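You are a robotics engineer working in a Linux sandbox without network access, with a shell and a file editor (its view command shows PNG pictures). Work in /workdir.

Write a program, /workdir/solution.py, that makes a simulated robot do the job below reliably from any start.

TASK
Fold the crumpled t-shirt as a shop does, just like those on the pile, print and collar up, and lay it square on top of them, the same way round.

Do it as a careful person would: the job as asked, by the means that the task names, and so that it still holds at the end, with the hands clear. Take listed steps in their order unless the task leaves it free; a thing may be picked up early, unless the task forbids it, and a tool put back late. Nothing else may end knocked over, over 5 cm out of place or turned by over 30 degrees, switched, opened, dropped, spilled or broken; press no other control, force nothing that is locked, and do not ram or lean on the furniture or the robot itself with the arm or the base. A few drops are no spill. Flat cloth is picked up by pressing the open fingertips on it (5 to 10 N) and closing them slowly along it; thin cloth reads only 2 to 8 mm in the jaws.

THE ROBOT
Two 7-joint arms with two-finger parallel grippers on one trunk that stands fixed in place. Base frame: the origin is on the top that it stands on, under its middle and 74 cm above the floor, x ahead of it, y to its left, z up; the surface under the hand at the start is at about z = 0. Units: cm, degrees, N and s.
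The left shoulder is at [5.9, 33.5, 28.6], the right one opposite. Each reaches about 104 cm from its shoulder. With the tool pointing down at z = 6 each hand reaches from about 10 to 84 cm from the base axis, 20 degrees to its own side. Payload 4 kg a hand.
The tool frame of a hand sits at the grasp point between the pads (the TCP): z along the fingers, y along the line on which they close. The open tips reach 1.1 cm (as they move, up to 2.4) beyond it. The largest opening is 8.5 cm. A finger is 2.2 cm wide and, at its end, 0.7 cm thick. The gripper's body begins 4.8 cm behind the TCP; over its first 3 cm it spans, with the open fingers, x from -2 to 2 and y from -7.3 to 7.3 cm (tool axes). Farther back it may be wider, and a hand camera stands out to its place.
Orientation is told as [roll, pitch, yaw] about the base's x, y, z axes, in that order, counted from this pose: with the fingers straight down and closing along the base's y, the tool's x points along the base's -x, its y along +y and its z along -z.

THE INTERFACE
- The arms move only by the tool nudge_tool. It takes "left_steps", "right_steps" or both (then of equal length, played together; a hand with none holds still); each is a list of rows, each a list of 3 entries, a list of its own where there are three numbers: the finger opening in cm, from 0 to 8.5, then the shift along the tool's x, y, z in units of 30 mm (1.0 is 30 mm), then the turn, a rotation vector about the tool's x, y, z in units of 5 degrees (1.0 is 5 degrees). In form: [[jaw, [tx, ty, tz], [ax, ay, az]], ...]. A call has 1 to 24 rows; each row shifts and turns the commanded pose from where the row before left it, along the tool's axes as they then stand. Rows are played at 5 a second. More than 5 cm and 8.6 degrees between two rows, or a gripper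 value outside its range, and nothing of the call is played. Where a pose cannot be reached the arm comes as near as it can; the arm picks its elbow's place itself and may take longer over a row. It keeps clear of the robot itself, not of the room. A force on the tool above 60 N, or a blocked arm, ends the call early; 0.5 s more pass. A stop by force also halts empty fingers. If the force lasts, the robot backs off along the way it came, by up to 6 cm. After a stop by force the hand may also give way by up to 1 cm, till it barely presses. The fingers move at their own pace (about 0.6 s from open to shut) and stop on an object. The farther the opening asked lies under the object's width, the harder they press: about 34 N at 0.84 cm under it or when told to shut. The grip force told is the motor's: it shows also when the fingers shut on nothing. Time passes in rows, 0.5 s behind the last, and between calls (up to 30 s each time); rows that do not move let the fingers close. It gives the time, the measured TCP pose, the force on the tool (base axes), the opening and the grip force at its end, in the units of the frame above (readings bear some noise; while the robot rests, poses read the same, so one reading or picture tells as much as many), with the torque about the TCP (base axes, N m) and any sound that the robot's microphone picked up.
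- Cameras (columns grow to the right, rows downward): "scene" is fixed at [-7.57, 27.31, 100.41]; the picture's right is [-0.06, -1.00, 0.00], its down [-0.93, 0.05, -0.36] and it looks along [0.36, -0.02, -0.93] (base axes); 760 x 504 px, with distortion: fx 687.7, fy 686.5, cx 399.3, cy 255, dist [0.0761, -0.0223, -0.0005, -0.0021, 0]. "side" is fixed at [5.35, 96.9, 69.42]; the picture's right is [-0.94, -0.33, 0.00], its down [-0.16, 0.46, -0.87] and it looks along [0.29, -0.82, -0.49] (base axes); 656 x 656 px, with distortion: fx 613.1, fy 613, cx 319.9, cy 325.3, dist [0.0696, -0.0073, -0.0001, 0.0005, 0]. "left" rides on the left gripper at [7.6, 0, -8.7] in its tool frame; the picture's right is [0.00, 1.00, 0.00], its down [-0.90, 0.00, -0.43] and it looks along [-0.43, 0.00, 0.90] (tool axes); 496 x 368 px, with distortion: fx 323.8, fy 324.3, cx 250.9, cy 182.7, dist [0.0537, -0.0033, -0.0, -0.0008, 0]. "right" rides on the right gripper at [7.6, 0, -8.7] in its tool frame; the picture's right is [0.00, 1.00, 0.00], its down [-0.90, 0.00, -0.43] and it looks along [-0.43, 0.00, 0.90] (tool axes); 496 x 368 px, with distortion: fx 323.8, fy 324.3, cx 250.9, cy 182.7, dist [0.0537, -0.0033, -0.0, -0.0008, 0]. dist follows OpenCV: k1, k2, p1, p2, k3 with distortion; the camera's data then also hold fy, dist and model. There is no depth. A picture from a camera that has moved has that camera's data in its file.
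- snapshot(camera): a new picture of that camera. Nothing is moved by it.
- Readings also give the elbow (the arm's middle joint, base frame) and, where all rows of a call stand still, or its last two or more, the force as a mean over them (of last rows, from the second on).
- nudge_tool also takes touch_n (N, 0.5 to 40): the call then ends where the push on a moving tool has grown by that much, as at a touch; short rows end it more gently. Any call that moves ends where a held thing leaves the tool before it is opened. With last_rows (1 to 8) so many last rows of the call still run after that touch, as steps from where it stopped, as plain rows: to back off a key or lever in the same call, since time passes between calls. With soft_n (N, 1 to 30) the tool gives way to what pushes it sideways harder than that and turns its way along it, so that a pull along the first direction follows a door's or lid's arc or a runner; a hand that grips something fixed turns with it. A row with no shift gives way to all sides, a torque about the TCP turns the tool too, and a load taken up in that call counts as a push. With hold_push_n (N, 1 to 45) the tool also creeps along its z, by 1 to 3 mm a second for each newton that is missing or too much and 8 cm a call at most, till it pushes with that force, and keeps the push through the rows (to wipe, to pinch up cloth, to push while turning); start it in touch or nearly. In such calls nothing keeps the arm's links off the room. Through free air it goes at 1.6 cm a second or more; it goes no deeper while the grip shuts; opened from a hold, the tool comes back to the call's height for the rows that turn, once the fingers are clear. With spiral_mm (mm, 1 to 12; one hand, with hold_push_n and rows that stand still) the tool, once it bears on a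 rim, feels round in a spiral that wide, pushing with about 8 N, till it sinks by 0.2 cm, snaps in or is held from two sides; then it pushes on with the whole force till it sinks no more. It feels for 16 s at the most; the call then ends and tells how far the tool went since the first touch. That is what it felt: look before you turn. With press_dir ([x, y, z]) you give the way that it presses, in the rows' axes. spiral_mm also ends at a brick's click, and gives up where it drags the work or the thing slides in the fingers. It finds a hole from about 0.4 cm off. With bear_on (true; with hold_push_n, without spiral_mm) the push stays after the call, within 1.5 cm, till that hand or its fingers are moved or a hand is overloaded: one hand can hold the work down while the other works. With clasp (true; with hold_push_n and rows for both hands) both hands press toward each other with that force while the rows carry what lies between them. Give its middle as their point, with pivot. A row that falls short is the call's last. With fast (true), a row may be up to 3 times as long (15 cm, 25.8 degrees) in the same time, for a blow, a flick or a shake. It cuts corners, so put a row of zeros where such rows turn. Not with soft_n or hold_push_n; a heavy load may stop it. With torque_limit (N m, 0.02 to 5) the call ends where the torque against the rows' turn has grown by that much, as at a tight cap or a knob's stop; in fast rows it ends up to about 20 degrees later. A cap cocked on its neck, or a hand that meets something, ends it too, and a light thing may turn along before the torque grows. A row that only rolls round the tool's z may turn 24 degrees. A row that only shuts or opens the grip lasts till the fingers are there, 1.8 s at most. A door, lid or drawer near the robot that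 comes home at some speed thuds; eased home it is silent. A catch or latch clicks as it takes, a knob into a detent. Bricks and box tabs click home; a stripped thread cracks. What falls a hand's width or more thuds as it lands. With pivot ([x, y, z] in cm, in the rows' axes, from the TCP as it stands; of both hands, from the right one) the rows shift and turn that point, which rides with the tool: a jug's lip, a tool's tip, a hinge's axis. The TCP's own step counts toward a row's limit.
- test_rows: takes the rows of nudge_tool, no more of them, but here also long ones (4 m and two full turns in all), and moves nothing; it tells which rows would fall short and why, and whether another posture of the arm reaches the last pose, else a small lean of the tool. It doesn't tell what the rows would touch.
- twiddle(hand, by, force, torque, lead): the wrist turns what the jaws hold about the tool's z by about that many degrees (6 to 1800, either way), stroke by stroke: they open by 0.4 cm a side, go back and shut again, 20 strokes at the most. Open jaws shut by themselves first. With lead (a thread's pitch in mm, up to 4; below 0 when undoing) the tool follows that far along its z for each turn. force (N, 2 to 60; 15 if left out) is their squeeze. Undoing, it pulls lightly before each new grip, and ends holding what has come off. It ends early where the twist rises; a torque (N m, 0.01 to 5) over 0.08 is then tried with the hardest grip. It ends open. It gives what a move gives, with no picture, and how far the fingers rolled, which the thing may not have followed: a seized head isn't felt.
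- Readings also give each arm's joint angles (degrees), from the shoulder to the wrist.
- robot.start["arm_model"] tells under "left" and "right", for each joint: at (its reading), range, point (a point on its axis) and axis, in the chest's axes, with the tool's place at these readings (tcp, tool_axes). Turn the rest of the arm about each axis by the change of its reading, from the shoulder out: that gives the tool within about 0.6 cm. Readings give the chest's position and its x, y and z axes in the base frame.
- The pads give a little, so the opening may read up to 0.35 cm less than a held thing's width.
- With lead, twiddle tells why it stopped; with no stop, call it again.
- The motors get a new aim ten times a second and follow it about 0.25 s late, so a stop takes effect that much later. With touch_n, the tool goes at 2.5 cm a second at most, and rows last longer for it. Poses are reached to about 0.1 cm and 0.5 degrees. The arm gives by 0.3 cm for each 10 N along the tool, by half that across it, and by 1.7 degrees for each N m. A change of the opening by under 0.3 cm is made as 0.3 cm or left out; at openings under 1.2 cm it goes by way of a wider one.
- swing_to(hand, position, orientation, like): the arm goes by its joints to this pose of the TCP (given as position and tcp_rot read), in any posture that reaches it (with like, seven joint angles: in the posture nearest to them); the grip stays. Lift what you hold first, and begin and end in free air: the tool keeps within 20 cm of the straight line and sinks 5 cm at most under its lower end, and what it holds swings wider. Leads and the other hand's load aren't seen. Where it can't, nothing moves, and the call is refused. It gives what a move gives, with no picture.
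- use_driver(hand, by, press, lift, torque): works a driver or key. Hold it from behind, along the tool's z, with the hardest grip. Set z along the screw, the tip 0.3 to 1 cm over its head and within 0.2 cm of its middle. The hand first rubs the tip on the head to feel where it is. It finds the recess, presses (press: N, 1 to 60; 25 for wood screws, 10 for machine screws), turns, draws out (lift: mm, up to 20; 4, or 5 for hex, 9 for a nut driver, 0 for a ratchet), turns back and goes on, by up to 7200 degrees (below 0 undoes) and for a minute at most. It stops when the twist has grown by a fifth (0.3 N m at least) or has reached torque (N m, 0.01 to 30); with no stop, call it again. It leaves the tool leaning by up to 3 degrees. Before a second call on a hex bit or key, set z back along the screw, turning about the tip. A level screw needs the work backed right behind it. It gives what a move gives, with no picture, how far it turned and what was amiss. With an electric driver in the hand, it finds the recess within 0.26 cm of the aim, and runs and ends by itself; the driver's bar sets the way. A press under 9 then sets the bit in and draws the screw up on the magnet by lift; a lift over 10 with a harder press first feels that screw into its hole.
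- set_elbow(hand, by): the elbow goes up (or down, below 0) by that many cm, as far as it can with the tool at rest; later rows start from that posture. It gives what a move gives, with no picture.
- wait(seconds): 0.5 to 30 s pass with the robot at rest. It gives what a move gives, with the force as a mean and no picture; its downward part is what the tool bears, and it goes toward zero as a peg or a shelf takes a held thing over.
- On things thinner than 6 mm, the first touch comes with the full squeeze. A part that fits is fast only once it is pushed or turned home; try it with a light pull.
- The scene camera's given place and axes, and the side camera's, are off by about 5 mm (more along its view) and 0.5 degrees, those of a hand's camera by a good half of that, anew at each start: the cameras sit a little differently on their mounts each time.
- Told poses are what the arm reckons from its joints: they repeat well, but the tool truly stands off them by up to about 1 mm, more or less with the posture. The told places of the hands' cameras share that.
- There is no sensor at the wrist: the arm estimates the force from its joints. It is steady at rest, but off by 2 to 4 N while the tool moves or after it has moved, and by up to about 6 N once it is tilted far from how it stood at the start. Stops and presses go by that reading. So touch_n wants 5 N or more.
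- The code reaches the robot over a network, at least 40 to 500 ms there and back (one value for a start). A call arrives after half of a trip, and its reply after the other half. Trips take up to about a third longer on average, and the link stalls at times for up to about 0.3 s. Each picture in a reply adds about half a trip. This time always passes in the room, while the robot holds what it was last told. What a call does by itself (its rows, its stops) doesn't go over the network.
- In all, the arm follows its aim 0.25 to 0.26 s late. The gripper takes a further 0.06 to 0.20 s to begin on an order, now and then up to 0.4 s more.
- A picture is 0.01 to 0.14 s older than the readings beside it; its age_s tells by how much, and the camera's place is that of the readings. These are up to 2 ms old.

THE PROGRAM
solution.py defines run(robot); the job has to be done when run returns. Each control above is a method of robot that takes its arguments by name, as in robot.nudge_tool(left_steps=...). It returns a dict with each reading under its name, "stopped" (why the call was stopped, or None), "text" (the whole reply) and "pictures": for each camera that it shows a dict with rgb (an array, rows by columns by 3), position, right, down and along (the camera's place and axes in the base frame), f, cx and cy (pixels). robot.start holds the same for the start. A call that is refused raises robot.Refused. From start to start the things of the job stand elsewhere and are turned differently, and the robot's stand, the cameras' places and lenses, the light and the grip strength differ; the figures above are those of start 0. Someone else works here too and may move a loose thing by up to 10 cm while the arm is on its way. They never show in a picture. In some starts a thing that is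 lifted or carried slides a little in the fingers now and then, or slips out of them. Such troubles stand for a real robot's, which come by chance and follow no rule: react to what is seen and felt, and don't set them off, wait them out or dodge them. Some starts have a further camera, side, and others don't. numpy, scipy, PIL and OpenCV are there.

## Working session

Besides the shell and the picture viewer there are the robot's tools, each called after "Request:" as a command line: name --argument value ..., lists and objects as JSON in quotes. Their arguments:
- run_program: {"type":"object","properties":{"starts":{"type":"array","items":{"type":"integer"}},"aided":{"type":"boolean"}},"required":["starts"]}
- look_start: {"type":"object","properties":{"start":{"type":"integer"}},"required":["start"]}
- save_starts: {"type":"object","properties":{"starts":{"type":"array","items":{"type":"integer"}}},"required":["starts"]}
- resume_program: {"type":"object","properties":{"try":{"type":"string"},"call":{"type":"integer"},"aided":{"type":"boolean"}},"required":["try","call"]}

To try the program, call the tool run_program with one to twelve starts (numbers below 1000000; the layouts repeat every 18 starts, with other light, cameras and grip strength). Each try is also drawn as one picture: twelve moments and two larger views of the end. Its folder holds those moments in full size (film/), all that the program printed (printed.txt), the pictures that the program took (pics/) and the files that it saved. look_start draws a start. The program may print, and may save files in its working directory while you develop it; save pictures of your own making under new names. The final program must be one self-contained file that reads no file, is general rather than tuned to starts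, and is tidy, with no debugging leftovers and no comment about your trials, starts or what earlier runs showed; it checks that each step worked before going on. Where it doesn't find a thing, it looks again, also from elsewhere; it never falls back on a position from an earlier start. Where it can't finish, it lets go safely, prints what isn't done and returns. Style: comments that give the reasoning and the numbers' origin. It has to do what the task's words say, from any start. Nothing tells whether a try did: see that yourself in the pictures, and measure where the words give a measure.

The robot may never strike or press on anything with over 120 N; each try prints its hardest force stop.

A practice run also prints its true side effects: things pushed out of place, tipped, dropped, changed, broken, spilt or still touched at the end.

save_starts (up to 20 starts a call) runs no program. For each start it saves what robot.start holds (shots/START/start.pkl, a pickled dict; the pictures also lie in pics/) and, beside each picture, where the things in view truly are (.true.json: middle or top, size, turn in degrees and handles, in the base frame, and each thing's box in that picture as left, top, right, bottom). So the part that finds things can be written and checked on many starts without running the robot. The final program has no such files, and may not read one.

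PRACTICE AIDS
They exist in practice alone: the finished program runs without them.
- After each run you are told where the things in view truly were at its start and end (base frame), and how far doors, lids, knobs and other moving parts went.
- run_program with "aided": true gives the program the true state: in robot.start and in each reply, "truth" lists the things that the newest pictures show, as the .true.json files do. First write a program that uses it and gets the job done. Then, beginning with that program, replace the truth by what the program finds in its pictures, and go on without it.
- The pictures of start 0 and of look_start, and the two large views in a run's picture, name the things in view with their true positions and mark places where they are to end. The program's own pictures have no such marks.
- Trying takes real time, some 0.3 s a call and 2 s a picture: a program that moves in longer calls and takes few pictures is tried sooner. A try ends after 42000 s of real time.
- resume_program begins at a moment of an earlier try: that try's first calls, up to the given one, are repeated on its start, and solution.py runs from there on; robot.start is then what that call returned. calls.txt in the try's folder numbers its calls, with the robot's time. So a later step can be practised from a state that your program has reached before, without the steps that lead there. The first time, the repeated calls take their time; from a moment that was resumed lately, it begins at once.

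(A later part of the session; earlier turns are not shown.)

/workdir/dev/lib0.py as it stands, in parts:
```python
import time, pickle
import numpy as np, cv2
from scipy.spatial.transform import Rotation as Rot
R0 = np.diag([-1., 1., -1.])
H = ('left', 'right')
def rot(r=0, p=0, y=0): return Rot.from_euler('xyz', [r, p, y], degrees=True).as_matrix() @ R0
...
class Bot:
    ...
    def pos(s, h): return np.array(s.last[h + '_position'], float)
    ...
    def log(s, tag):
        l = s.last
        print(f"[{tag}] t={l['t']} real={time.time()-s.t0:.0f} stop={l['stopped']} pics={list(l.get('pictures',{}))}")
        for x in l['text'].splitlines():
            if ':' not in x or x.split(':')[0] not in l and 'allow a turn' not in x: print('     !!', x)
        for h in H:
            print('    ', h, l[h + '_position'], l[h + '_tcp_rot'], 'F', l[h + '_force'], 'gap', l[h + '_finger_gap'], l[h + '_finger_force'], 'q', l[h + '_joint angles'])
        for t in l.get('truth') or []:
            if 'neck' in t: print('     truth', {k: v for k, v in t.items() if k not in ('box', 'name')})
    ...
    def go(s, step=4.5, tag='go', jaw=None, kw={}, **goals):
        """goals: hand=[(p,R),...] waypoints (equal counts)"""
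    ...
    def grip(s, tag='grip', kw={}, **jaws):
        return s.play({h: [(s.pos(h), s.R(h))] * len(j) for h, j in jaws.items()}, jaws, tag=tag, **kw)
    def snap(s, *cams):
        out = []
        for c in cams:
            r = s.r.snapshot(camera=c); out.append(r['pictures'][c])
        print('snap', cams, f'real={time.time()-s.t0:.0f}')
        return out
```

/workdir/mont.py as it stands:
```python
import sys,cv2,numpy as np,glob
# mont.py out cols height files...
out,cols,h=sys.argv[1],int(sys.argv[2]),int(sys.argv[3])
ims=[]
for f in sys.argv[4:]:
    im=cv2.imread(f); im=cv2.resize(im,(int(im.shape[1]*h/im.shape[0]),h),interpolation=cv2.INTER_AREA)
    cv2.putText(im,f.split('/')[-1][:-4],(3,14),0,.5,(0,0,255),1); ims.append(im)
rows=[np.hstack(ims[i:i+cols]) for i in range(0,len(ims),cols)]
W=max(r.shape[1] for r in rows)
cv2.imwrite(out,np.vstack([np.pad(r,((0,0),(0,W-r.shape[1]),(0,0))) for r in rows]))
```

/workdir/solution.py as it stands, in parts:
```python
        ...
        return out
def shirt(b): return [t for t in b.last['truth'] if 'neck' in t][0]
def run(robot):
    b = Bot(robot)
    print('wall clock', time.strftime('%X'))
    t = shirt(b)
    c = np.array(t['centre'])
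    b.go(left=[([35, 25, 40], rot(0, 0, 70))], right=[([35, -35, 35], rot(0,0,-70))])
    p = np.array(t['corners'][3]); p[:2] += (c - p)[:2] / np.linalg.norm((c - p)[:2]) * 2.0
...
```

Request:
run_program --starts '[12,3,6,30]' --aided true

```text
start 12: the program ran to its end; ended at 18 s after 7 calls; force stops 0; side effects: club tee is still touched; picture: runs/004_start12/film.png
truly, at the start (base frame, cm): teal t-shirt middle [23.5, -4.0, 2.6], its own corners (two of the hem, then the upper outer ends) [[25.4, -4.4, 0.1], [21.2, 0.8, 0.1], [18.6, 4.1, 0.5], [31.1, -10.4, 0.1]], the middle of its top edge [21.9, 7.4, 0.1], 24% lying open; folded teal t-shirt middle [26.2, -38.7, 5.2], turned -81.0 degrees; folded teal t-shirt middle [26.2, -38.2, 3.1], turned -80.0 degrees; folded teal t-shirt middle [26.9, -38.7, 1.0], turned -83.0 degrees
truly, at the end (base frame, cm): teal t-shirt middle [31.9, 10.4, 37.2], its own corners (two of the hem, then the upper outer ends) [[39.2, 10.3, 31.9], [26.7, 6.0, 15.7], [28.0, 12.6, 16.8], [33.8, 8.4, 58.7]], the middle of its top edge [36.0, 14.2, 38.6], 11% lying open; folded teal t-shirt middle [26.2, -38.7, 5.2], turned -81.0 degrees; folded teal t-shirt middle [26.2, -38.2, 3.1], turned -80.0 degrees; folded teal t-shirt middle [26.9, -38.7, 1.0], turned -83.0 degrees
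2.93, -10.34, 4.96] [0.0, -0.5, 119.9] F [0.1, -0.4, -0.7] gap 4.04 0.1 q [45.8, 46.8, -20.4, 91.0, 20.6, 46.5, -14.6]
     right [35.04, -34.99, 35.0] [-0.2, 0.0, -69.9] F [0.5, 0.1, -0.1] gap 8.53 0.0 q [-15.3, -2.3, -10.6, 100.8, -0.4, 81.7, 114.9]
     truth {'centre': [23.5, -4.0, 2.6], 'corners': [[25.4, 7.3, 0.8], [12.0, -2.0, 0.5], [18.4, -12.6, 3.1], [34.9, -11.5, 0.7]], 'top_z': 7.3, 'own_corners': [[25.4, -4.4, 0.1], [21.2, 0.8, 0.1], [18.6, 4.1, 0.5], [31.1, -10.4, 0.1]], 'lies_open': 0.24, 'neck': [21.9, 7.4, 0.1]}
[go] t=8.7 real=43 stop=stopped in row 4 (left hand): the force on the tool changed by as much as was asked; the commanded pose now lies on the row's line, as far along as the tool got pics=[]
     left [33.0, -10.49, 2.73] [0.1, 0.0, 119.9] F [-0.4, -0.2, 2.5] gap 4.04 0.4 q [46.3, 48.8, -19.5, 91.9, 21.4, 43.0, -15.3]
     right [35.04, -34.99, 35.0] [-0.2, 0.0, -69.9] F [0.4, 0.0, -0.1] gap 8.53 0.1 q [-15.3, -2.3, -10.6, 100.8, -0.4, 81.7, 114.9]
     truth {'centre': [23.6, -4.1, 2.4], 'corners': [[23.8, 8.0, 0.2], [12.0, -2.0, 0.5], [18.4, -12.6, 3.1], [35.1, -12.1, 0.2]], 'top_z': 7.1, 'own_corners': [[25.4, -4.4, 0.1], [21.2, 0.8, 0.1], [18.6, 4.1, 0.6], [31.7, -10.6, 0.1]], 'lies_open': 0.25, 'neck': [22.0, 7.4, 0.2]}
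[grip] t=12.8 real=106 stop=None pics=[]
     left [32.96, -10.62, 2.88] [0.0, 0.5, 119.8] F [-0.6, -0.9, 6.3] gap 0.36 22.6 q [46.4, 48.4, -19.4, 92.3, 21.5, 42.5, -15.4]
     right [35.04, -34.99, 35.01] [-0.2, 0.0, -69.9] F [0.2, 0.1, 0.0] gap 8.53 0.0 q [-15.3, -2.3, -10.6, 100.8, -0.4, 81.7, 114.9]
     truth {'centre': [23.7, -4.1, 2.4], 'corners': [[23.8, 8.0, 0.2], [12.0, -2.0, 0.5], [18.4, -12.7, 3.1], [34.6, -12.4, 1.1]], 'top_z': 7.1, 'own_corners': [[25.4, -4.4, 0.1], [21.2, 0.8, 0.1], [18.6, 4.1, 0.6], [32.8, -9.9, 0.0]], 'lies_open': 0.24, 'neck': [22.0, 7.3, 0.2]}
[go] t=17.1 real=168 stop=None pics=[]
     left [32.14, 9.62, 61.55] [-0.1, 39.6, 120.2] F [0.8, 0.4, -0.7] gap 0.36 22.7 q [14.6, -13.3, -3.7, 72.9, -25.7, 88.6, 34.6]
     right [35.04, -34.99, 35.0] [-0.2, 0.0, -69.9] F [0.4, 0.1, 0.1] gap 8.53 0.2 q [-15.3, -2.3, -10.6, 100.8, -0.4, 81.6, 114.9]
     truth {'centre': [31.8, 9.8, 37.2], 'corners': [[30.6, 16.9, 28.6], [25.8, 4.2, 16.1], [30.9, -0.2, 23.4], [39.3, 10.0, 31.9]], 'top_z': 62.1, 'own_corners': [[39.3, 10.0, 31.9], [26.9, 4.4, 15.8], [28.1, 11.0, 16.8], [33.7, 8.3, 58.7]], 'lies_open': 0.11, 'neck': [35.7, 14.0, 38.5]}
snap ('side', 'left') real=177
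wall clock 05:45:29

start 3: the program ran to its end; ended at 14 s after 7 calls; force stops 0; side effects: club tee is still touched; picture: runs/004_start3/film.png
truly, at the start (base frame, cm): teal t-shirt middle [22.8, -1.2, 2.6], its own corners (two of the hem, then the upper outer ends) [[24.7, -1.6, 0.1], [20.6, 3.6, 0.1], [17.9, 6.9, 0.5], [30.3, -7.6, 0.1]], the middle of its top edge [21.3, 10.2, 0.1], 24% lying open; folded teal t-shirt middle [28.6, -36.4, 5.2], turned -56.0 degrees; folded teal t-shirt middle [28.4, -36.9, 3.1], turned -55.0 degrees; folded teal t-shirt middle [29.2, -37.0, 1.0], turned -57.0 degrees
truly, at the end (base frame, cm): teal t-shirt middle [31.5, 11.4, 37.5], its own corners (two of the hem, then the upper outer ends) [[37.8, 10.5, 31.6], [26.6, 8.2, 15.7], [27.7, 15.4, 17.4], [33.7, 9.2, 59.4]], the middle of its top edge [36.1, 13.7, 39.0], 10% lying open; folded teal t-shirt middle [28.6, -36.4, 5.2], turned -56.0 degrees; folded teal t-shirt middle [28.4, -36.9, 3.1], turned -55.0 degrees; folded teal t-shirt middle [29.2, -37.0, 1.0], turned -57.0 degrees
cs=[]
     left [32.07, -8.0, 5.27] [0.2, 0.2, 120.0] F [1.1, -0.4, -0.9] gap 3.96 0.1 q [47.0, 43.1, -16.2, 97.1, 16.3, 42.0, -11.2]
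     right [35.0, -34.98, 34.99] [0.0, -0.1, -70.1] F [0.0, 0.6, 0.5] gap 8.51 0.1 q [-20.7, -2.5, -15.6, 100.9, -0.6, 81.4, 115.1]
     truth {'centre': [22.8, -1.2, 2.6], 'corners': [[24.8, 10.1, 0.8], [11.3, 0.9, 0.5], [17.6, -9.8, 3.1], [33.8, -9.0, 0.7]], 'top_z': 7.3, 'own_corners': [[24.7, -1.6, 0.1], [20.6, 3.6, 0.1], [17.9, 6.9, 0.5], [30.3, -7.6, 0.1]], 'lies_open': 0.24, 'neck': [21.3, 10.2, 0.1]}
[go] t=8.0 real=35 stop=stopped in row 4 (left hand): the force on the tool changed by as much as was asked; the commanded pose now lies on the row's line, as far along as the tool got pics=[]
     left [32.11, -7.93, 2.73] [0.3, 0.1, 120.0] F [0.2, 0.6, 3.1] gap 4.0 0.2 q [47.5, 45.7, -15.2, 97.9, 17.1, 38.5, -11.7]
     right [35.0, -34.98, 34.99] [0.0, -0.1, -70.1] F [0.0, 0.7, 0.7] gap 8.51 0.1 q [-20.7, -2.5, -15.6, 100.9, -0.6, 81.4, 115.1]
     truth {'centre': [22.9, -1.2, 2.5], 'corners': [[24.8, 10.1, 0.8], [11.3, 0.9, 0.5], [17.6, -9.8, 3.1], [34.0, -9.1, 0.7]], 'top_z': 7.2, 'own_corners': [[24.7, -1.6, 0.1], [20.6, 3.6, 0.1], [17.9, 6.9, 0.5], [31.0, -7.6, 0.1]], 'lies_open': 0.24, 'neck': [21.3, 10.2, 0.1]}
[grip] t=10.8 real=74 stop=None pics=[]
     left [32.09, -8.09, 2.86] [0.2, 0.2, 120.0] F [-1.0, 0.4, 7.0] gap 0.44 25.6 q [47.7, 45.7, -15.2, 97.7, 17.1, 38.8, -11.8]
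     right [35.0, -34.98, 34.99] [0.0, -0.1, -70.1] F [0.1, 0.6, 0.5] gap 8.51 0.0 q [-20.7, -2.5, -15.6, 100.9, -0.6, 81.4, 115.1]
     truth {'centre': [23.0, -1.3, 2.5], 'corners': [[23.2, 10.8, 0.2], [11.3, 0.9, 0.5], [17.6, -9.8, 3.1], [33.8, -9.0, 1.6]], 'top_z': 7.2, 'own_corners': [[24.7, -1.6, 0.1], [20.6, 3.6, 0.1], [17.9, 6.9, 0.6], [32.3, -7.0, 0.1]], 'lies_open': 0.24, 'neck': [21.4, 10.1, 0.1]}
[go] t=14.2 real=117 stop=None pics=[]
     left [32.1, 10.14, 61.71] [-0.2, 39.6, 120.0] F [0.6, -1.0, -0.5] gap 0.4 25.6 q [19.8, -13.6, 0.2, 72.9, -24.2, 88.5, 33.9]
     right [35.0, -34.98, 34.99] [0.1, -0.1, -70.1] F [0.0, 0.7, 0.5] gap 8.51 0.0 q [-20.7, -2.5, -15.6, 100.9, -0.6, 81.4, 115.1]
     truth {'centre': [31.1, 11.8, 37.5], 'corners': [[28.6, 19.1, 27.6], [25.1, 4.7, 20.1], [28.8, 2.8, 23.8], [37.0, 16.7, 34.1]], 'top_z': 62.0, 'own_corners': [[37.6, 11.1, 31.5], [25.3, 8.8, 15.8], [27.4, 16.1, 17.4], [33.7, 9.3, 59.3]], 'lies_open': 0.11, 'neck': [36.0, 14.3, 39.0]}
snap ('side', 'left') real=122
wall clock 05:44:33

start 6: the program ran to its end; ended at 16 s after 7 calls; force stops 0; side effects: club tee is still touched; picture: runs/004_start6/film.png
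truly, at the start (base frame, cm): teal t-shirt middle [20.4, -7.0, 2.6], its own corners (two of the hem, then the upper outer ends) [[21.8, -8.2, 0.1], [20.7, -1.6, 0.1], [20.0, 2.5, 0.5], [23.8, -16.2, 0.1]], the middle of its top edge [24.5, 3.8, 0.1], 24% lying open; folded teal t-shirt middle [27.6, -33.4, 5.2], turned -70.0 degrees; folded teal t-shirt middle [27.5, -33.6, 3.1], turned -69.0 degrees; folded teal t-shirt middle [28.3, -33.7, 1.0], turned -72.0 degrees
truly, at the end (base frame, cm): teal t-shirt middle [21.6, -5.5, 4.6], its own corners (two of the hem, then the upper outer ends) [[22.5, -6.9, 0.1], [20.1, -0.4, 0.1], [18.1, 3.9, 0.6], [28.0, -11.7, 0.1]], the middle of its top edge [24.9, 4.1, 14.5], 24% lying open; folded teal t-shirt middle [27.6, -33.4, 5.2], turned -70.0 degrees; folded teal t-shirt middle [27.5, -33.6, 3.1], turned -69.0 degrees; folded teal t-shirt middle [28.3, -33.7, 1.0], turned -72.0 degrees
eft [26.22, 0.51, 4.89] [0.2, -0.5, 120.0] F [-0.9, 2.1, -0.5] gap 3.96 0.1 q [51.3, 34.6, -8.9, 117.2, 9.9, 29.4, -7.3]
     right [34.95, -35.15, 35.0] [0.0, -0.2, -70.1] F [0.4, -0.2, 1.7] gap 8.52 0.0 q [54.3, 51.6, 132.6, 102.7, -38.6, 112.1, -175.4]
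     truth {'centre': [20.4, -7.0, 2.4], 'corners': [[11.3, 0.4, 0.6], [11.3, -11.3, 2.4], [26.2, -19.1, 0.7], [27.7, 1.8, 0.7]], 'top_z': 7.2, 'own_corners': [[21.8, -8.2, 0.1], [20.7, -1.7, 0.1], [20.0, 2.5, 0.6], [23.8, -16.2, 0.1]], 'lies_open': 0.24, 'neck': [24.6, 3.6, 0.2]}
[go] t=8.4 real=39 stop=stopped in row 4 (left hand): the force on the tool changed by as much as was asked; the commanded pose now lies on the row's line, as far along as the tool got pics=[]
     left [26.39, 0.44, 2.83] [0.2, 0.1, 120.0] F [-0.1, 0.2, 1.9] gap 4.0 0.4 q [52.0, 37.2, -7.8, 118.2, 10.7, 25.1, -8.0]
     right [34.95, -35.15, 35.01] [0.1, -0.2, -70.1] F [0.4, -0.3, 2.0] gap 8.52 0.1 q [54.3, 51.5, 132.6, 102.7, -38.6, 112.1, -175.4]
     truth {'centre': [20.5, -7.0, 2.2], 'corners': [[11.2, 0.4, 0.6], [11.4, -11.2, 2.7], [26.6, -19.2, 0.7], [26.6, 3.4, 0.2]], 'top_z': 6.9, 'own_corners': [[21.8, -8.2, 0.1], [20.6, -1.7, 0.1], [20.0, 2.6, 0.7], [23.8, -16.2, 0.1]], 'lies_open': 0.24, 'neck': [24.8, 3.8, 0.2]}
[grip] t=12.3 real=100 stop=None pics=[]
     left [26.31, 0.35, 2.87] [-0.1, 0.3, 119.8] F [-1.4, -0.6, 7.3] gap 0.4 25.5 q [52.7, 37.1, -7.4, 118.3, 11.0, 24.9, -8.3]
     right [34.95, -35.15, 35.01] [0.1, -0.2, -70.1] F [0.2, -0.3, 1.8] gap 8.52 0.0 q [54.3, 51.5, 132.6, 102.7, -38.6, 112.1, -175.4]
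     truth {'centre': [20.8, -6.8, 2.2], 'corners': [[22.8, 7.5, 1.0], [10.7, -0.8, 1.2], [24.5, -19.6, 0.7], [26.8, -19.2, 0.5]], 'top_z': 6.7, 'own_corners': [[21.8, -8.2, 0.1], [20.6, -1.7, 0.1], [20.0, 2.6, 0.6], [23.8, -16.2, 0.1]], 'lies_open': 0.24, 'neck': [24.8, 4.1, 0.8]}
[go] t=14.6 real=131 stop=None pics=[]
     left [26.24, 0.57, 17.02] [0.0, 0.0, 120.3] F [0.6, -0.7, -2.2] gap 0.4 24.9 q [48.1, 20.4, -12.7, 110.1, 5.7, 50.2, -3.9]
     right [34.95, -35.15, 35.0] [0.1, -0.2, -70.1] F [0.4, -0.4, 1.8] gap 8.52 0.1 q [54.3, 51.5, 132.6, 102.7, -38.6, 112.1, -175.4]
     truth {'centre': [21.6, -5.5, 4.6], 'corners': [[26.2, 7.6, 11.8], [10.5, 0.1, 0.6], [19.5, -16.1, 1.0], [30.8, -14.9, 0.5]], 'top_z': 16.9, 'own_corners': [[22.5, -6.9, 0.1], [20.1, -0.4, 0.1], [18.1, 3.9, 0.6], [28.0, -11.7, 0.1]], 'lies_open': 0.24, 'neck': [24.9, 4.1, 14.5]}
snap ('side', 'left') real=144
wall clock 05:44:56

start 30: the program ran to its end; ended at 16 s after 7 calls; force stops 0; side effects: club tee is still touched; picture: runs/004_start30/film.png
truly, at the start (base frame, cm): teal t-shirt middle [23.5, -4.0, 2.6], its own corners (two of the hem, then the upper outer ends) [[25.4, -4.4, 0.1], [21.2, 0.8, 0.1], [18.6, 4.1, 0.5], [31.1, -10.4, 0.1]], the middle of its top edge [21.9, 7.4, 0.1], 24% lying open; folded teal t-shirt middle [26.2, -38.7, 5.2], turned -81.0 degrees; folded teal t-shirt middle [26.2, -38.2, 3.1], turned -80.0 degrees
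truly, at the end (base frame, cm): teal t-shirt middle [31.9, 10.7, 37.5], its own corners (two of the hem, then the upper outer ends) [[39.2, 11.0, 32.1], [27.5, 5.8, 15.9], [27.4, 13.3, 17.2], [33.7, 8.7, 59.0]], the middle of its top edge [36.1, 14.3, 39.0], 11% lying open; folded teal t-shirt middle [26.2, -38.7, 5.2], turned -81.0 degrees; folded teal t-shirt middle [26.2, -38.2, 3.1], turned -80.0 degrees; folded teal t-shirt middle [26.9, -38.7, 1.0], turned -83.0 degrees
cs=[]
     left [32.87, -10.44, 4.93] [0.3, -0.3, 119.8] F [0.9, -0.5, 1.8] gap 4.0 0.0 q [45.5, 46.8, -20.8, 91.1, 20.6, 46.3, -14.5]
     right [35.05, -34.97, 35.05] [0.0, 0.1, -70.0] F [0.6, -0.9, 0.8] gap 8.52 0.0 q [18.6, -3.5, 21.4, 101.7, 1.2, 81.6, 112.6]
     truth {'centre': [23.5, -4.0, 2.6], 'corners': [[25.4, 7.3, 0.8], [12.0, -2.0, 0.5], [18.4, -12.6, 3.1], [34.6, -11.7, 0.7]], 'top_z': 7.3, 'own_corners': [[25.4, -4.4, 0.1], [21.2, 0.8, 0.1], [18.6, 4.1, 0.5], [31.1, -10.4, 0.1]], 'lies_open': 0.24, 'neck': [21.9, 7.4, 0.1]}
[go] t=8.7 real=35 stop=stopped in row 4 (left hand): the force on the tool changed by as much as was asked; the commanded pose now lies on the row's line, as far along as the tool got pics=[]
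     left [32.96, -10.52, 2.61] [0.2, 0.0, 120.1] F [1.1, 0.7, 4.6] gap 4.0 0.6 q [46.2, 48.9, -19.5, 91.9, 21.4, 42.9, -15.5]
     right [35.06, -34.96, 35.06] [0.0, 0.1, -70.0] F [0.6, -0.8, 0.7] gap 8.52 0.1 q [18.6, -3.5, 21.4, 101.7, 1.2, 81.6, 112.6]
     truth {'centre': [23.6, -4.0, 2.4], 'corners': [[25.4, 7.3, 0.8], [12.0, -2.0, 0.5], [18.4, -12.6, 3.1], [35.1, -11.8, 0.2]], 'top_z': 7.2, 'own_corners': [[25.4, -4.4, 0.1], [21.2, 0.8, 0.1], [18.6, 4.1, 0.6], [31.7, -10.5, 0.1]], 'lies_open': 0.25, 'neck': [22.0, 7.4, 0.2]}
[grip] t=11.6 real=78 stop=None pics=[]
     left [32.9, -10.61, 2.8] [0.2, 0.2, 120.3] F [-1.5, 0.9, 7.0] gap 0.36 20.4 q [46.3, 48.7, -19.5, 92.0, 21.3, 42.8, -15.7]
     right [35.06, -34.95, 35.06] [0.0, 0.1, -70.0] F [0.5, -0.9, 0.7] gap 8.52 0.2 q [18.6, -3.5, 21.4, 101.7, 1.2, 81.6, 112.6]
     truth {'centre': [23.7, -4.0, 2.4], 'corners': [[25.5, 7.2, 0.8], [12.0, -2.0, 0.5], [18.4, -12.6, 3.1], [34.6, -12.6, 0.1]], 'top_z': 7.2, 'own_corners': [[25.4, -4.4, 0.1], [21.2, 0.8, 0.1], [18.6, 4.1, 0.6], [32.9, -9.7, 0.0]], 'lies_open': 0.24, 'neck': [22.0, 7.4, 0.2]}
[go] t=15.8 real=128 stop=None pics=[]
     left [32.12, 9.76, 61.88] [-0.2, 39.8, 119.7] F [-3.3, -2.5, -1.9] gap 0.36 20.8 q [14.8, -13.2, -3.1, 72.4, -26.0, 89.1, 35.1]
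     right [35.06, -34.96, 35.06] [0.0, 0.1, -70.0] F [0.7, -0.9, 0.6] gap 8.52 0.1 q [18.6, -3.5, 21.4, 101.7, 1.2, 81.6, 112.6]
     truth {'centre': [31.8, 9.9, 37.5], 'corners': [[36.2, 16.6, 34.0], [26.5, 14.0, 21.4], [28.6, 0.5, 20.5], [33.4, 0.7, 25.0]], 'top_z': 62.4, 'own_corners': [[39.1, 10.8, 32.1], [27.8, 4.0, 16.0], [27.1, 11.4, 17.2], [33.7, 8.7, 59.0]], 'lies_open': 0.11, 'neck': [35.9, 14.1, 38.9]}
snap ('side', 'left') real=136
wall clock 05:44:47
```

```bash
cd /workdir; grep -E '^\[|!!' runs/004_start6/printed.txt | cut -c1-400; python3 mont.py view/a.png 4 400 $(ls runs/004_start{12,3,6,30}/pics/*.png | grep -v 000_)
```

```text
[go] t=3.5 real=2 stop=None pics=[]
[go] t=6.3 real=9 stop=None pics=[]
[go] t=8.4 real=39 stop=stopped in row 4 (left hand): the force on the tool changed by as much as was asked; the commanded pose now lies on the row's line, as far along as the tool got pics=[]
[grip] t=12.3 real=100 stop=None pics=[]
[go] t=14.6 real=131 stop=None pics=[]
```

View /workdir/view/a.png

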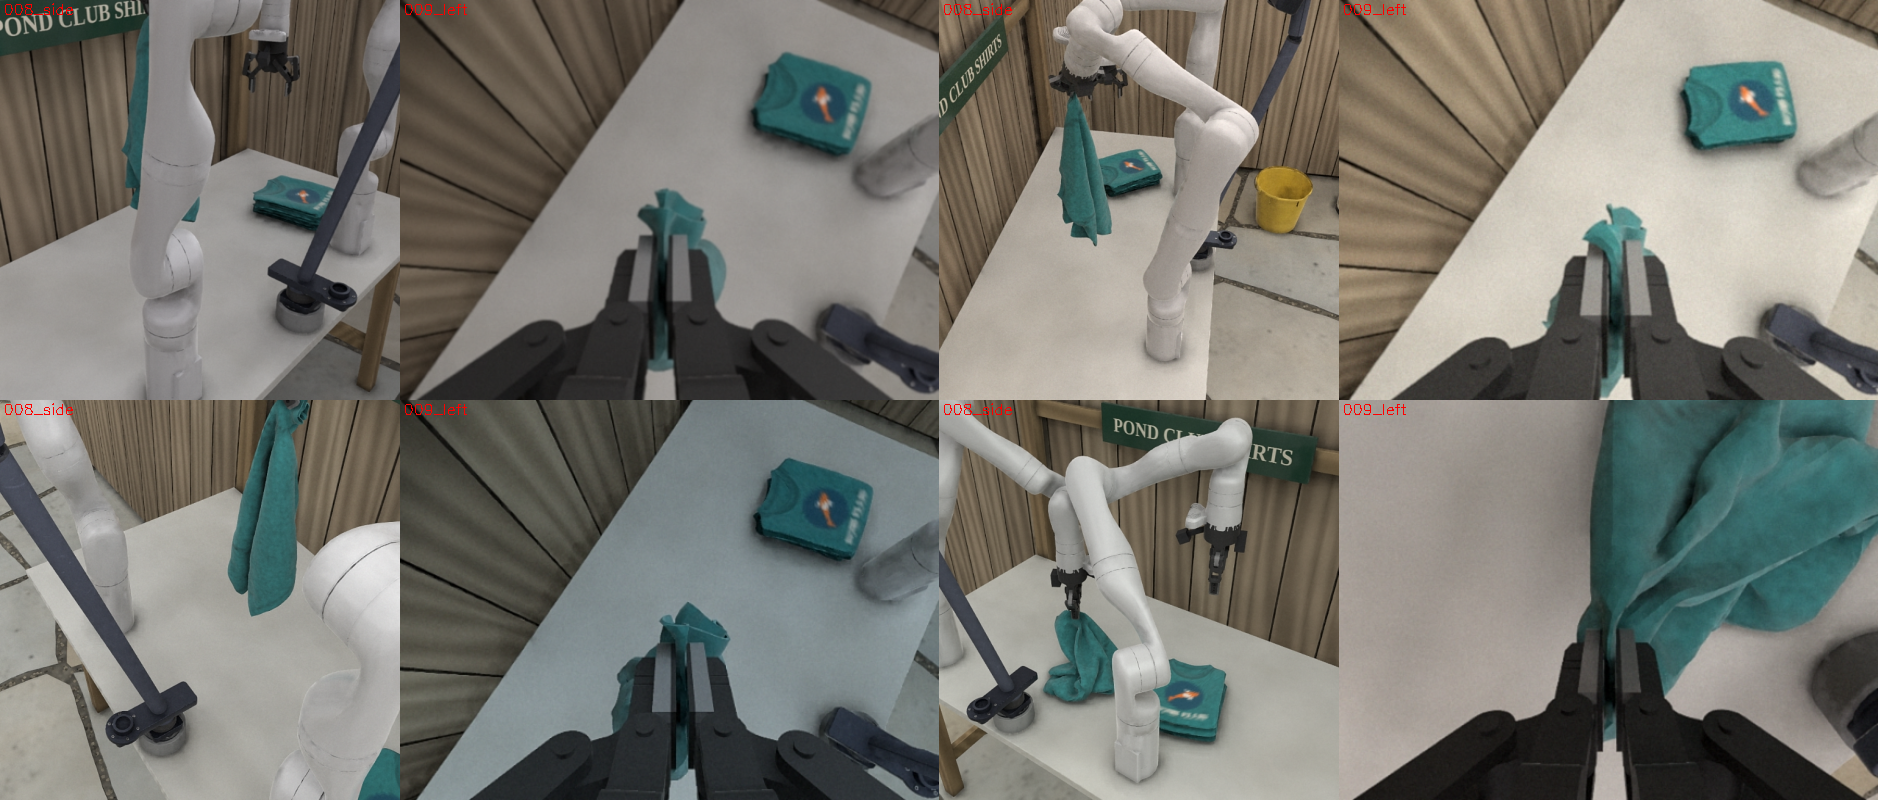

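```bash
cd /workdir; python3 - <<'EOF'
s=open('dev/lib0.py').read()
s=s.replace("import time, pickle\n","import time, pickle\n_log = open('log.txt', 'w')\ndef print(*a): _log.write(' '.join(map(str, a)) + '\\n'); _log.flush()\n")
s=s.replace("""            if ':' not in x or x.split(':')[0] not in l and 'allow a turn' not in x: print('     !!', x)""","""            if not x.startswith(('t:', 'left_', 'right_', 'chest')) and 'allow a turn' not in x: print('     !!', x)""")
s+='''
def shirt(b): return [t for t in b.last['truth'] if 'neck' in t][0]
def pinch(b, w=4, **g):
    b.go(**{h: ([p[0], p[1], 4.5], R) for h, (p, R) in g.items()}, jaw={h: w for h in g})
    b.go(**{h: ([p[0], p[1], 2.75], R) for h, (p, R) in g.items()}, step=1)
    b.grip(**{h: list(np.linspace(w, 0, 5)[1:]) + [0] for h in g}, kw=dict(hold_push_n=7))
'''
open('dev/lib0.py','w').write(s)
EOF
cat > dev/e3.py <<'EOF'
def run(robot):
    b = Bot(robot); b.last = robot.wait(seconds=0.5)
    b.jaw['left'] = 0
    b.go(left=[([36, -2, 49], rot(0,0,120)), ([36, 30, 22], rot(0,0,150))], step=3)
    b.go(right=([36, -10, 35], rot(0, 25, -120)))
    b.snap('right', 'scene')
    t = shirt(b); p = np.array(t['own_corners'][2]); c = np.array(t['centre']); p[:2] += (c - p)[:2] / np.linalg.norm((c - p)[:2]) * 1.5
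    R = rot(0, 0, -170)
    b.go(right=([p[0], p[1], 10], R))
    b.snap('right')
    pinch(b, right=(p, R))
    b.go(left=[([35, 32, 45], rot(0,0,180))], right=[([35, -6, 45], rot(0,0,180))], step=4)
    for i in range(4):
        b.go(left=(b.pos('left') + [0, 1.5, 0], None))
    b.snap('side', 'left', 'scene')
EOF
cat dev/lib0.py dev/e3.py > solution.py; cat runs/004_start12/calls.txt
```

```text
1 2.7 s nudge_tool
2 6.6 s nudge_tool
3 8.7 s nudge_tool
4 12.8 s nudge_tool
5 17.1 s nudge_tool
6 17.3 s snapshot
7 17.6 s snapshot
```

Request:
resume_program --try "004_start12" --call 5 --aided true

```text
start 12: the program ran to its end; ended at 44 s after 18 calls; force stops 0; side effects: club tee is still touched; picture: runs/005_start12/film.png
truly, at the start (base frame, cm): teal t-shirt middle [23.5, -4.0, 2.6], its own corners (two of the hem, then the upper outer ends) [[25.4, -4.4, 0.1], [21.2, 0.8, 0.1], [18.6, 4.1, 0.5], [31.1, -10.4, 0.1]], the middle of its top edge [21.9, 7.4, 0.1], 24% lying open; folded teal t-shirt middle [26.2, -38.7, 5.2], turned -81.0 degrees; folded teal t-shirt middle [26.2, -38.2, 3.1], turned -80.0 degrees; folded teal t-shirt middle [26.9, -38.7, 1.0], turned -83.0 degrees
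truly, at the end (base frame, cm): teal t-shirt middle [34.3, 12.0, 36.1], its own corners (two of the hem, then the upper outer ends) [[39.2, 4.8, 35.3], [33.8, -7.9, 35.1], [34.1, 2.3, 16.5], [35.1, 35.2, 41.8]], the middle of its top edge [31.7, 24.3, 26.4], 20% lying open
```

```bash
cd /workdir; ls runs/005_start12; grep -E '^\[|!!|truth' runs/005_start12/log.txt | sed -e "s/'corners'.*'own_corners'//" | cut -c1-220; python3 mont.py view/a.png 3 400 $(ls runs/005_start12/pics/*.png | grep -v 000_)
```

```text
calls.txt
film
film.png
log.txt
pics
printed.txt
solution.py
[go] t=23.7 real=54 stop=None pics=[]
     truth {'centre': [32.3, 20.4, 5.7], : [[37.6, 19.5, 2.2], [28.9, 1.6, 0.3], [31.5, 7.0, 0.1], [36.1, 30.7, 18.5]], 'lies_open': 0.23, 'neck': [31.2, 30.1, 0.2]}
[go] t=26.0 real=75 stop=None pics=[]
     truth {'centre': [32.3, 20.4, 5.7], : [[37.6, 19.5, 2.2], [28.9, 1.6, 0.3], [31.5, 7.0, 0.1], [36.1, 30.7, 18.6]], 'lies_open': 0.23, 'neck': [31.2, 30.1, 0.3]}
[go] t=30.2 real=114 stop=None pics=[]
     truth {'centre': [32.3, 20.4, 5.7], : [[37.6, 19.5, 2.2], [28.9, 1.6, 0.3], [31.5, 7.0, 0.1], [36.1, 30.7, 18.6]], 'lies_open': 0.23, 'neck': [31.2, 30.1, 0.2]}
[go] t=32.8 real=138 stop=None pics=[]
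     truth {'centre': [32.2, 20.4, 5.6], : [[37.6, 19.5, 2.1], [28.8, 1.6, 0.2], [31.5, 7.1, 0.1], [36.1, 30.7, 18.6]], 'lies_open': 0.23, 'neck': [31.3, 30.1, 0.3]}
[go] t=33.9 real=151 stop=None pics=[]
     truth {'centre': [32.2, 20.2, 5.5], : [[37.6, 19.4, 2.1], [28.7, 1.7, 0.2], [31.4, 7.4, 0.1], [36.1, 30.7, 18.6]], 'lies_open': 0.23, 'neck': [31.2, 30.1, 0.3]}
[grip] t=36.8 real=186 stop=None pics=[]
     truth {'centre': [32.3, 19.8, 5.5], : [[37.5, 19.1, 2.2], [29.5, 1.8, 0.3], [31.4, 7.3, 0.1], [36.1, 30.7, 18.6]], 'lies_open': 0.23, 'neck': [30.8, 29.9, 0.3]}
[go] t=39.9 real=221 stop=None pics=[]
     truth {'centre': [34.6, 10.1, 35.5], : [[39.2, 3.1, 34.3], [34.4, -9.1, 35.2], [35.7, -0.5, 16.1], [34.8, 32.0, 41.6]], 'lies_open': 0.19, 'neck': [32.1, 22.8, 24.8]}
[go] t=40.8 real=231 stop=None pics=[]
     truth {'centre': [34.4, 10.8, 35.7], : [[39.3, 3.8, 34.7], [34.2, -8.8, 35.2], [35.1, 0.4, 16.1], [34.8, 33.2, 41.6]], 'lies_open': 0.19, 'neck': [31.2, 23.2, 25.3]}
[go] t=41.7 real=241 stop=None pics=[]
     truth {'centre': [34.2, 11.5, 35.9], : [[39.3, 4.5, 35.1], [34.0, -8.4, 35.1], [34.5, 1.4, 16.3], [34.8, 34.5, 41.6]], 'lies_open': 0.2, 'neck': [31.1, 23.8, 25.8]}
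[go] t=42.6 real=251 stop=None pics=[]
     truth {'centre': [34.2, 11.9, 36.0], : [[39.2, 4.7, 35.3], [33.8, -8.1, 35.1], [34.0, 2.0, 16.5], [34.8, 35.0, 41.7]], 'lies_open': 0.2, 'neck': [31.4, 24.2, 26.2]}
[go] t=43.5 real=261 stop=None pics=[]
     truth {'centre': [34.3, 12.0, 36.1], : [[39.2, 4.8, 35.3], [33.8, -7.9, 35.1], [34.0, 2.3, 16.5], [35.1, 35.2, 41.8]], 'lies_open': 0.2, 'neck': [31.7, 24.4, 26.4]}
```

View /workdir/view/a.png

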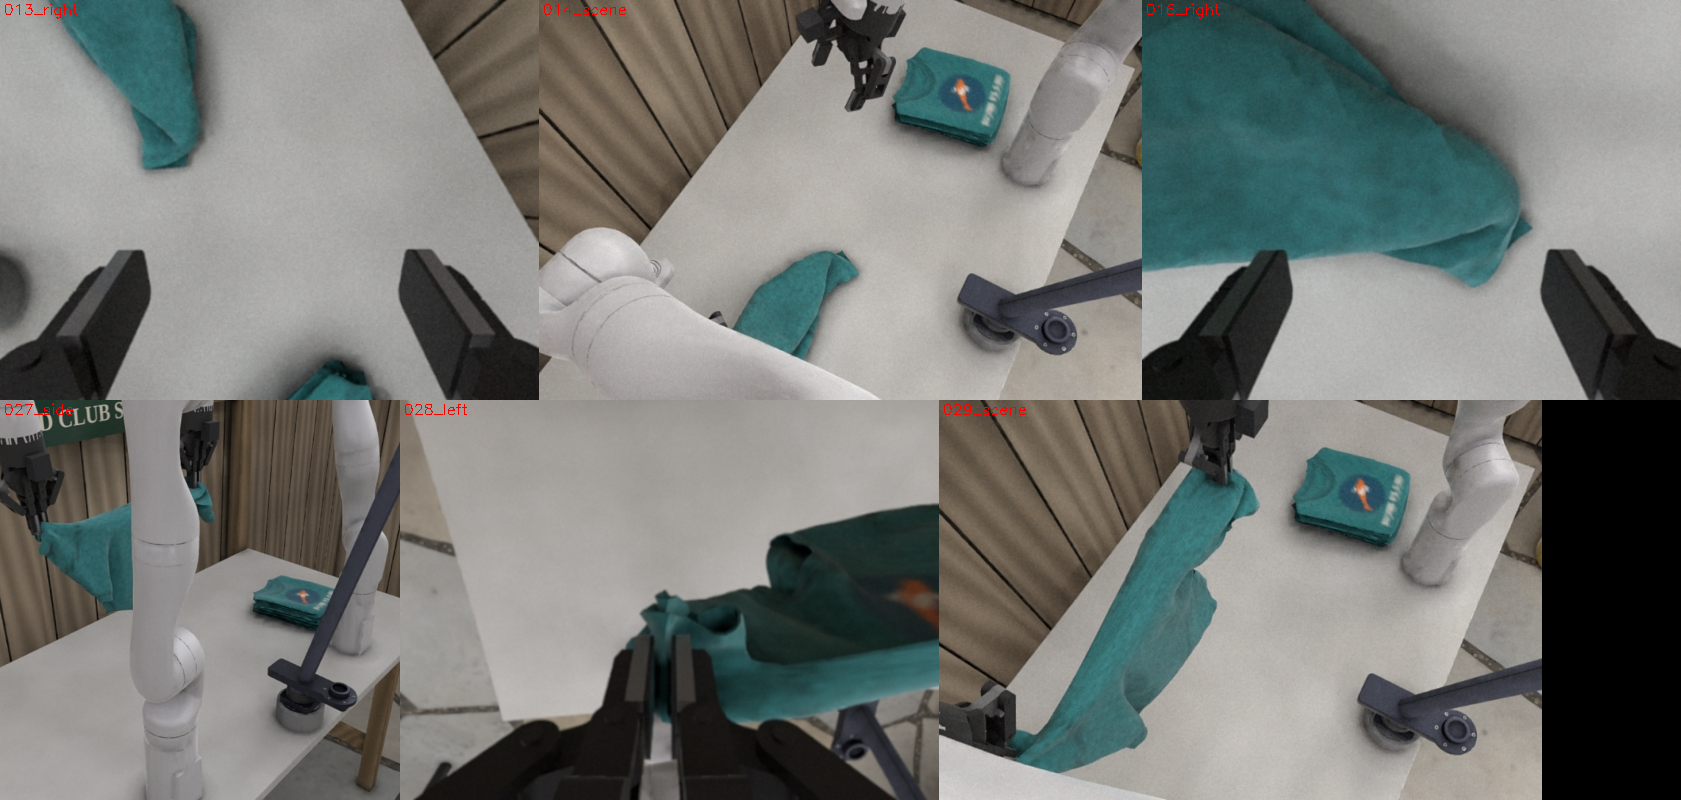

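```bash
cd /workdir; tail -32 runs/005_start12/log.txt | grep -E 'left|right' | cut -c1-150
```

```text
     left [35.91, 30.06, 22.08] [0.0, -0.1, 149.6] F [-0.1, -0.8, -0.4] gap 0.36 22.5 q [0.7, 5.5, -5.2, 118.2, 0.6, 56.4, 24.2]
     right [31.56, 8.51, 4.48] [0.0, -0.2, -169.8] F [0.3, -0.8, 1.2] gap 4.0 0.1 q [53.1, 43.2, -7.9, 96.9, 8.2, 40.6, -55.0]
     left [35.91, 30.06, 22.08] [0.0, 0.0, 149.6] F [0.0, -0.9, -0.6] gap 0.36 22.4 q [0.7, 5.5, -5.1, 118.2, 0.6, 56.4, 24.3]
     right [31.59, 8.6, 3.17] [-0.6, 0.4, -169.8] F [-0.1, 0.3, 9.4] gap 4.08 1.5 q [53.4, 44.3, -7.5, 98.0, 8.5, 37.6, -55.2]
     left [35.91, 30.05, 22.07] [0.0, 0.0, 149.7] F [0.0, -1.2, -0.9] gap 0.36 23.0 q [0.7, 5.5, -5.1, 118.2, 0.6, 56.3, 24.2]
     right [31.58, 8.75, 3.36] [-0.6, 0.5, -169.9] F [0.9, 1.1, 7.5] gap 0.6 12.5 q [53.5, 44.1, -7.4, 97.9, 8.4, 37.7, -55.4]
     left [34.99, 31.38, 45.15] [0.8, 0.1, -179.8] F [1.5, -16.2, -1.6] gap 0.48 23.2 q [-1.0, -2.7, -2.9, 82.6, -0.9, 99.9, -2.3]
     right [34.79, -5.34, 44.86] [-0.4, -0.4, -179.2] F [0.3, 16.9, -0.1] gap 0.56 23.3 q [38.8, 12.7, -6.2, 66.0, 0.9, 101.3, -43.9]
     left [35.0, 32.62, 45.16] [1.1, 0.1, -179.9] F [0.4, -21.4, -1.9] gap 0.52 23.1 q [-2.2, -2.7, -1.4, 82.6, -1.2, 100.0, 0.4]
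     right [34.76, -5.11, 44.88] [-0.7, -0.3, -179.1] F [-0.8, 19.8, -0.1] gap 0.52 23.0 q [38.9, 12.8, -6.3, 66.0, 0.7, 101.1, -44.0]
     left [35.01, 33.82, 45.16] [1.5, 0.1, -180.0] F [0.8, -26.6, -0.3] gap 0.56 23.2 q [-3.4, -2.7, 0.1, 82.6, -1.5, 100.0, 3.2]
     right [34.67, -4.79, 44.89] [-1.1, -0.3, -178.8] F [-0.4, 25.3, -0.5] gap 0.56 23.2 q [38.9, 12.8, -6.4, 66.0, 0.4, 100.8, -43.9]
     left [35.08, 34.48, 45.27] [3.0, 0.3, 179.7] F [0.9, -28.3, -1.3] gap 0.6 22.5 q [-4.6, -2.6, 1.7, 82.4, -3.0, 100.2, 6.1]
     right [34.65, -4.62, 44.91] [-1.4, -0.3, -178.7] F [-0.6, 28.1, -0.9] gap 0.56 22.8 q [38.9, 12.7, -6.5, 65.9, 0.2, 100.6, -43.8]
     left [35.27, 34.75, 45.37] [5.2, 0.7, 179.3] F [1.1, -31.0, -1.8] gap 0.6 23.0 q [-5.9, -2.3, 3.2, 82.1, -5.2, 100.4, 8.8]
     right [34.64, -4.57, 44.92] [-1.5, -0.3, -178.6] F [-0.1, 29.1, -0.1] gap 0.6 22.8 q [38.9, 12.7, -6.5, 65.9, 0.1, 100.6, -43.8]
snap ('side', 'left', 'scene') real=273
```

```bash
cd /workdir; cat runs/005_start12/calls.txt | tr '\n' ';'; cat > dev/e4.py <<'EOF'
def run(robot):
    b = Bot(robot); b.last = robot.wait(seconds=0.5)
    b.jaw = dict(left=0, right=0)
    R = rot(0,0,180)
    b.go(left=([35, 29, 45], R), right=([35, -4, 45], R))
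    pl, pr = b.pos('left'), b.pos('right')
    P = [(48, 32), (40, 20), (20, 4.5)]
    b.go(left=[([x, pl[1]-2, z], R) for x, z in P], right=[([x, pr[1]-2, z], R) for x, z in P], step=4)
    b.grip(left=[4, 4], right=[4, 4])
    b.go(left=[([20, 27, 15], R), ([30, 55, 30], R)], right=[([20, -6, 15], R), ([25, 5, 48], rot(0, 25, 180))], jaw=dict(left=8.5, right=8.5))
    b.snap('right', 'scene')
EOF
cat dev/lib0.py dev/e4.py > solution.py
```

```text
1 2.7 s nudge_tool;2 6.6 s nudge_tool;3 8.7 s nudge_tool;4 12.8 s nudge_tool;5 17.1 s nudge_tool;6 18.3 s wait;7 23.7 s nudge_tool;8 26.0 s nudge_tool;9 26.2 s snapshot;10 26.5 s snapshot;11 30.2 s nudge_tool;12 30.4 s snapshot;13 32.8 s nudge_tool;14 33.9 s nudge_tool;15 36.8 s nudge_tool;16 39.9 s nudge_tool;17 40.8 s nudge_tool;18 41.7 s nudge_tool;19 42.6 s nudge_tool;20 43.5 s nudge_tool;21 43.7 s snapshot;22 44.0 s snapshot;23 44.3 s snapshot;
```

Request:
resume_program --try "005_start12" --call 16 --aided true

```text
start 12: the program ran to its end; ended at 52 s after 7 calls; force stops 0; side effects: none; picture: runs/006_start12/film.png
truly, at the start (base frame, cm): teal t-shirt middle [23.5, -4.0, 2.6], its own corners (two of the hem, then the upper outer ends) [[25.4, -4.4, 0.1], [21.2, 0.8, 0.1], [18.6, 4.1, 0.5], [31.1, -10.4, 0.1]], the middle of its top edge [21.9, 7.4, 0.1], 24% lying open; folded teal t-shirt middle [26.2, -38.7, 5.2], turned -81.0 degrees; folded teal t-shirt middle [26.2, -38.2, 3.1], turned -80.0 degrees; folded teal t-shirt middle [26.9, -38.7, 1.0], turned -83.0 degrees
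truly, at the end (base frame, cm): teal t-shirt middle [30.9, 7.8, 1.1], its own corners (two of the hem, then the upper outer ends) [[32.4, 0.6, 0.5], [27.7, -12.2, 0.5], [49.9, -1.6, 0.4], [27.7, 25.3, 3.0]], the middle of its top edge [39.1, 22.1, 0.2], 55% lying open; folded teal t-shirt middle [26.2, -38.7, 5.2], turned -81.0 degrees; folded teal t-shirt middle [26.2, -38.2, 3.1], turned -80.0 degrees; folded teal t-shirt middle [26.9, -38.7, 1.0], turned -83.0 degrees
```

```bash
cd /workdir; grep -E '^\[|!!' runs/006_start12/log.txt | cut -c1-220; python3 mont.py view/a.png 2 500 $(ls runs/006_start12/pics/*.png | tail -2)
```

```text
[go] t=42.0 real=21 stop=None pics=[]
[go] t=45.7 real=68 stop=None pics=[]
     !! left hand out of reach, approached as far as the arm can: row 14 (row 14: joint 4 at its end (1 is at the shoulder); short by 0.8 cm and 0.0 degrees)
[grip] t=48.5 real=87 stop=None pics=[]
[go] t=51.5 real=89 stop=None pics=[]
     !! left hand out of reach, approached as far as the arm can: row 2 (row 2: joint 4 at its end (1 is at the shoulder); short by 4.3 cm and 0.0 degrees)
```

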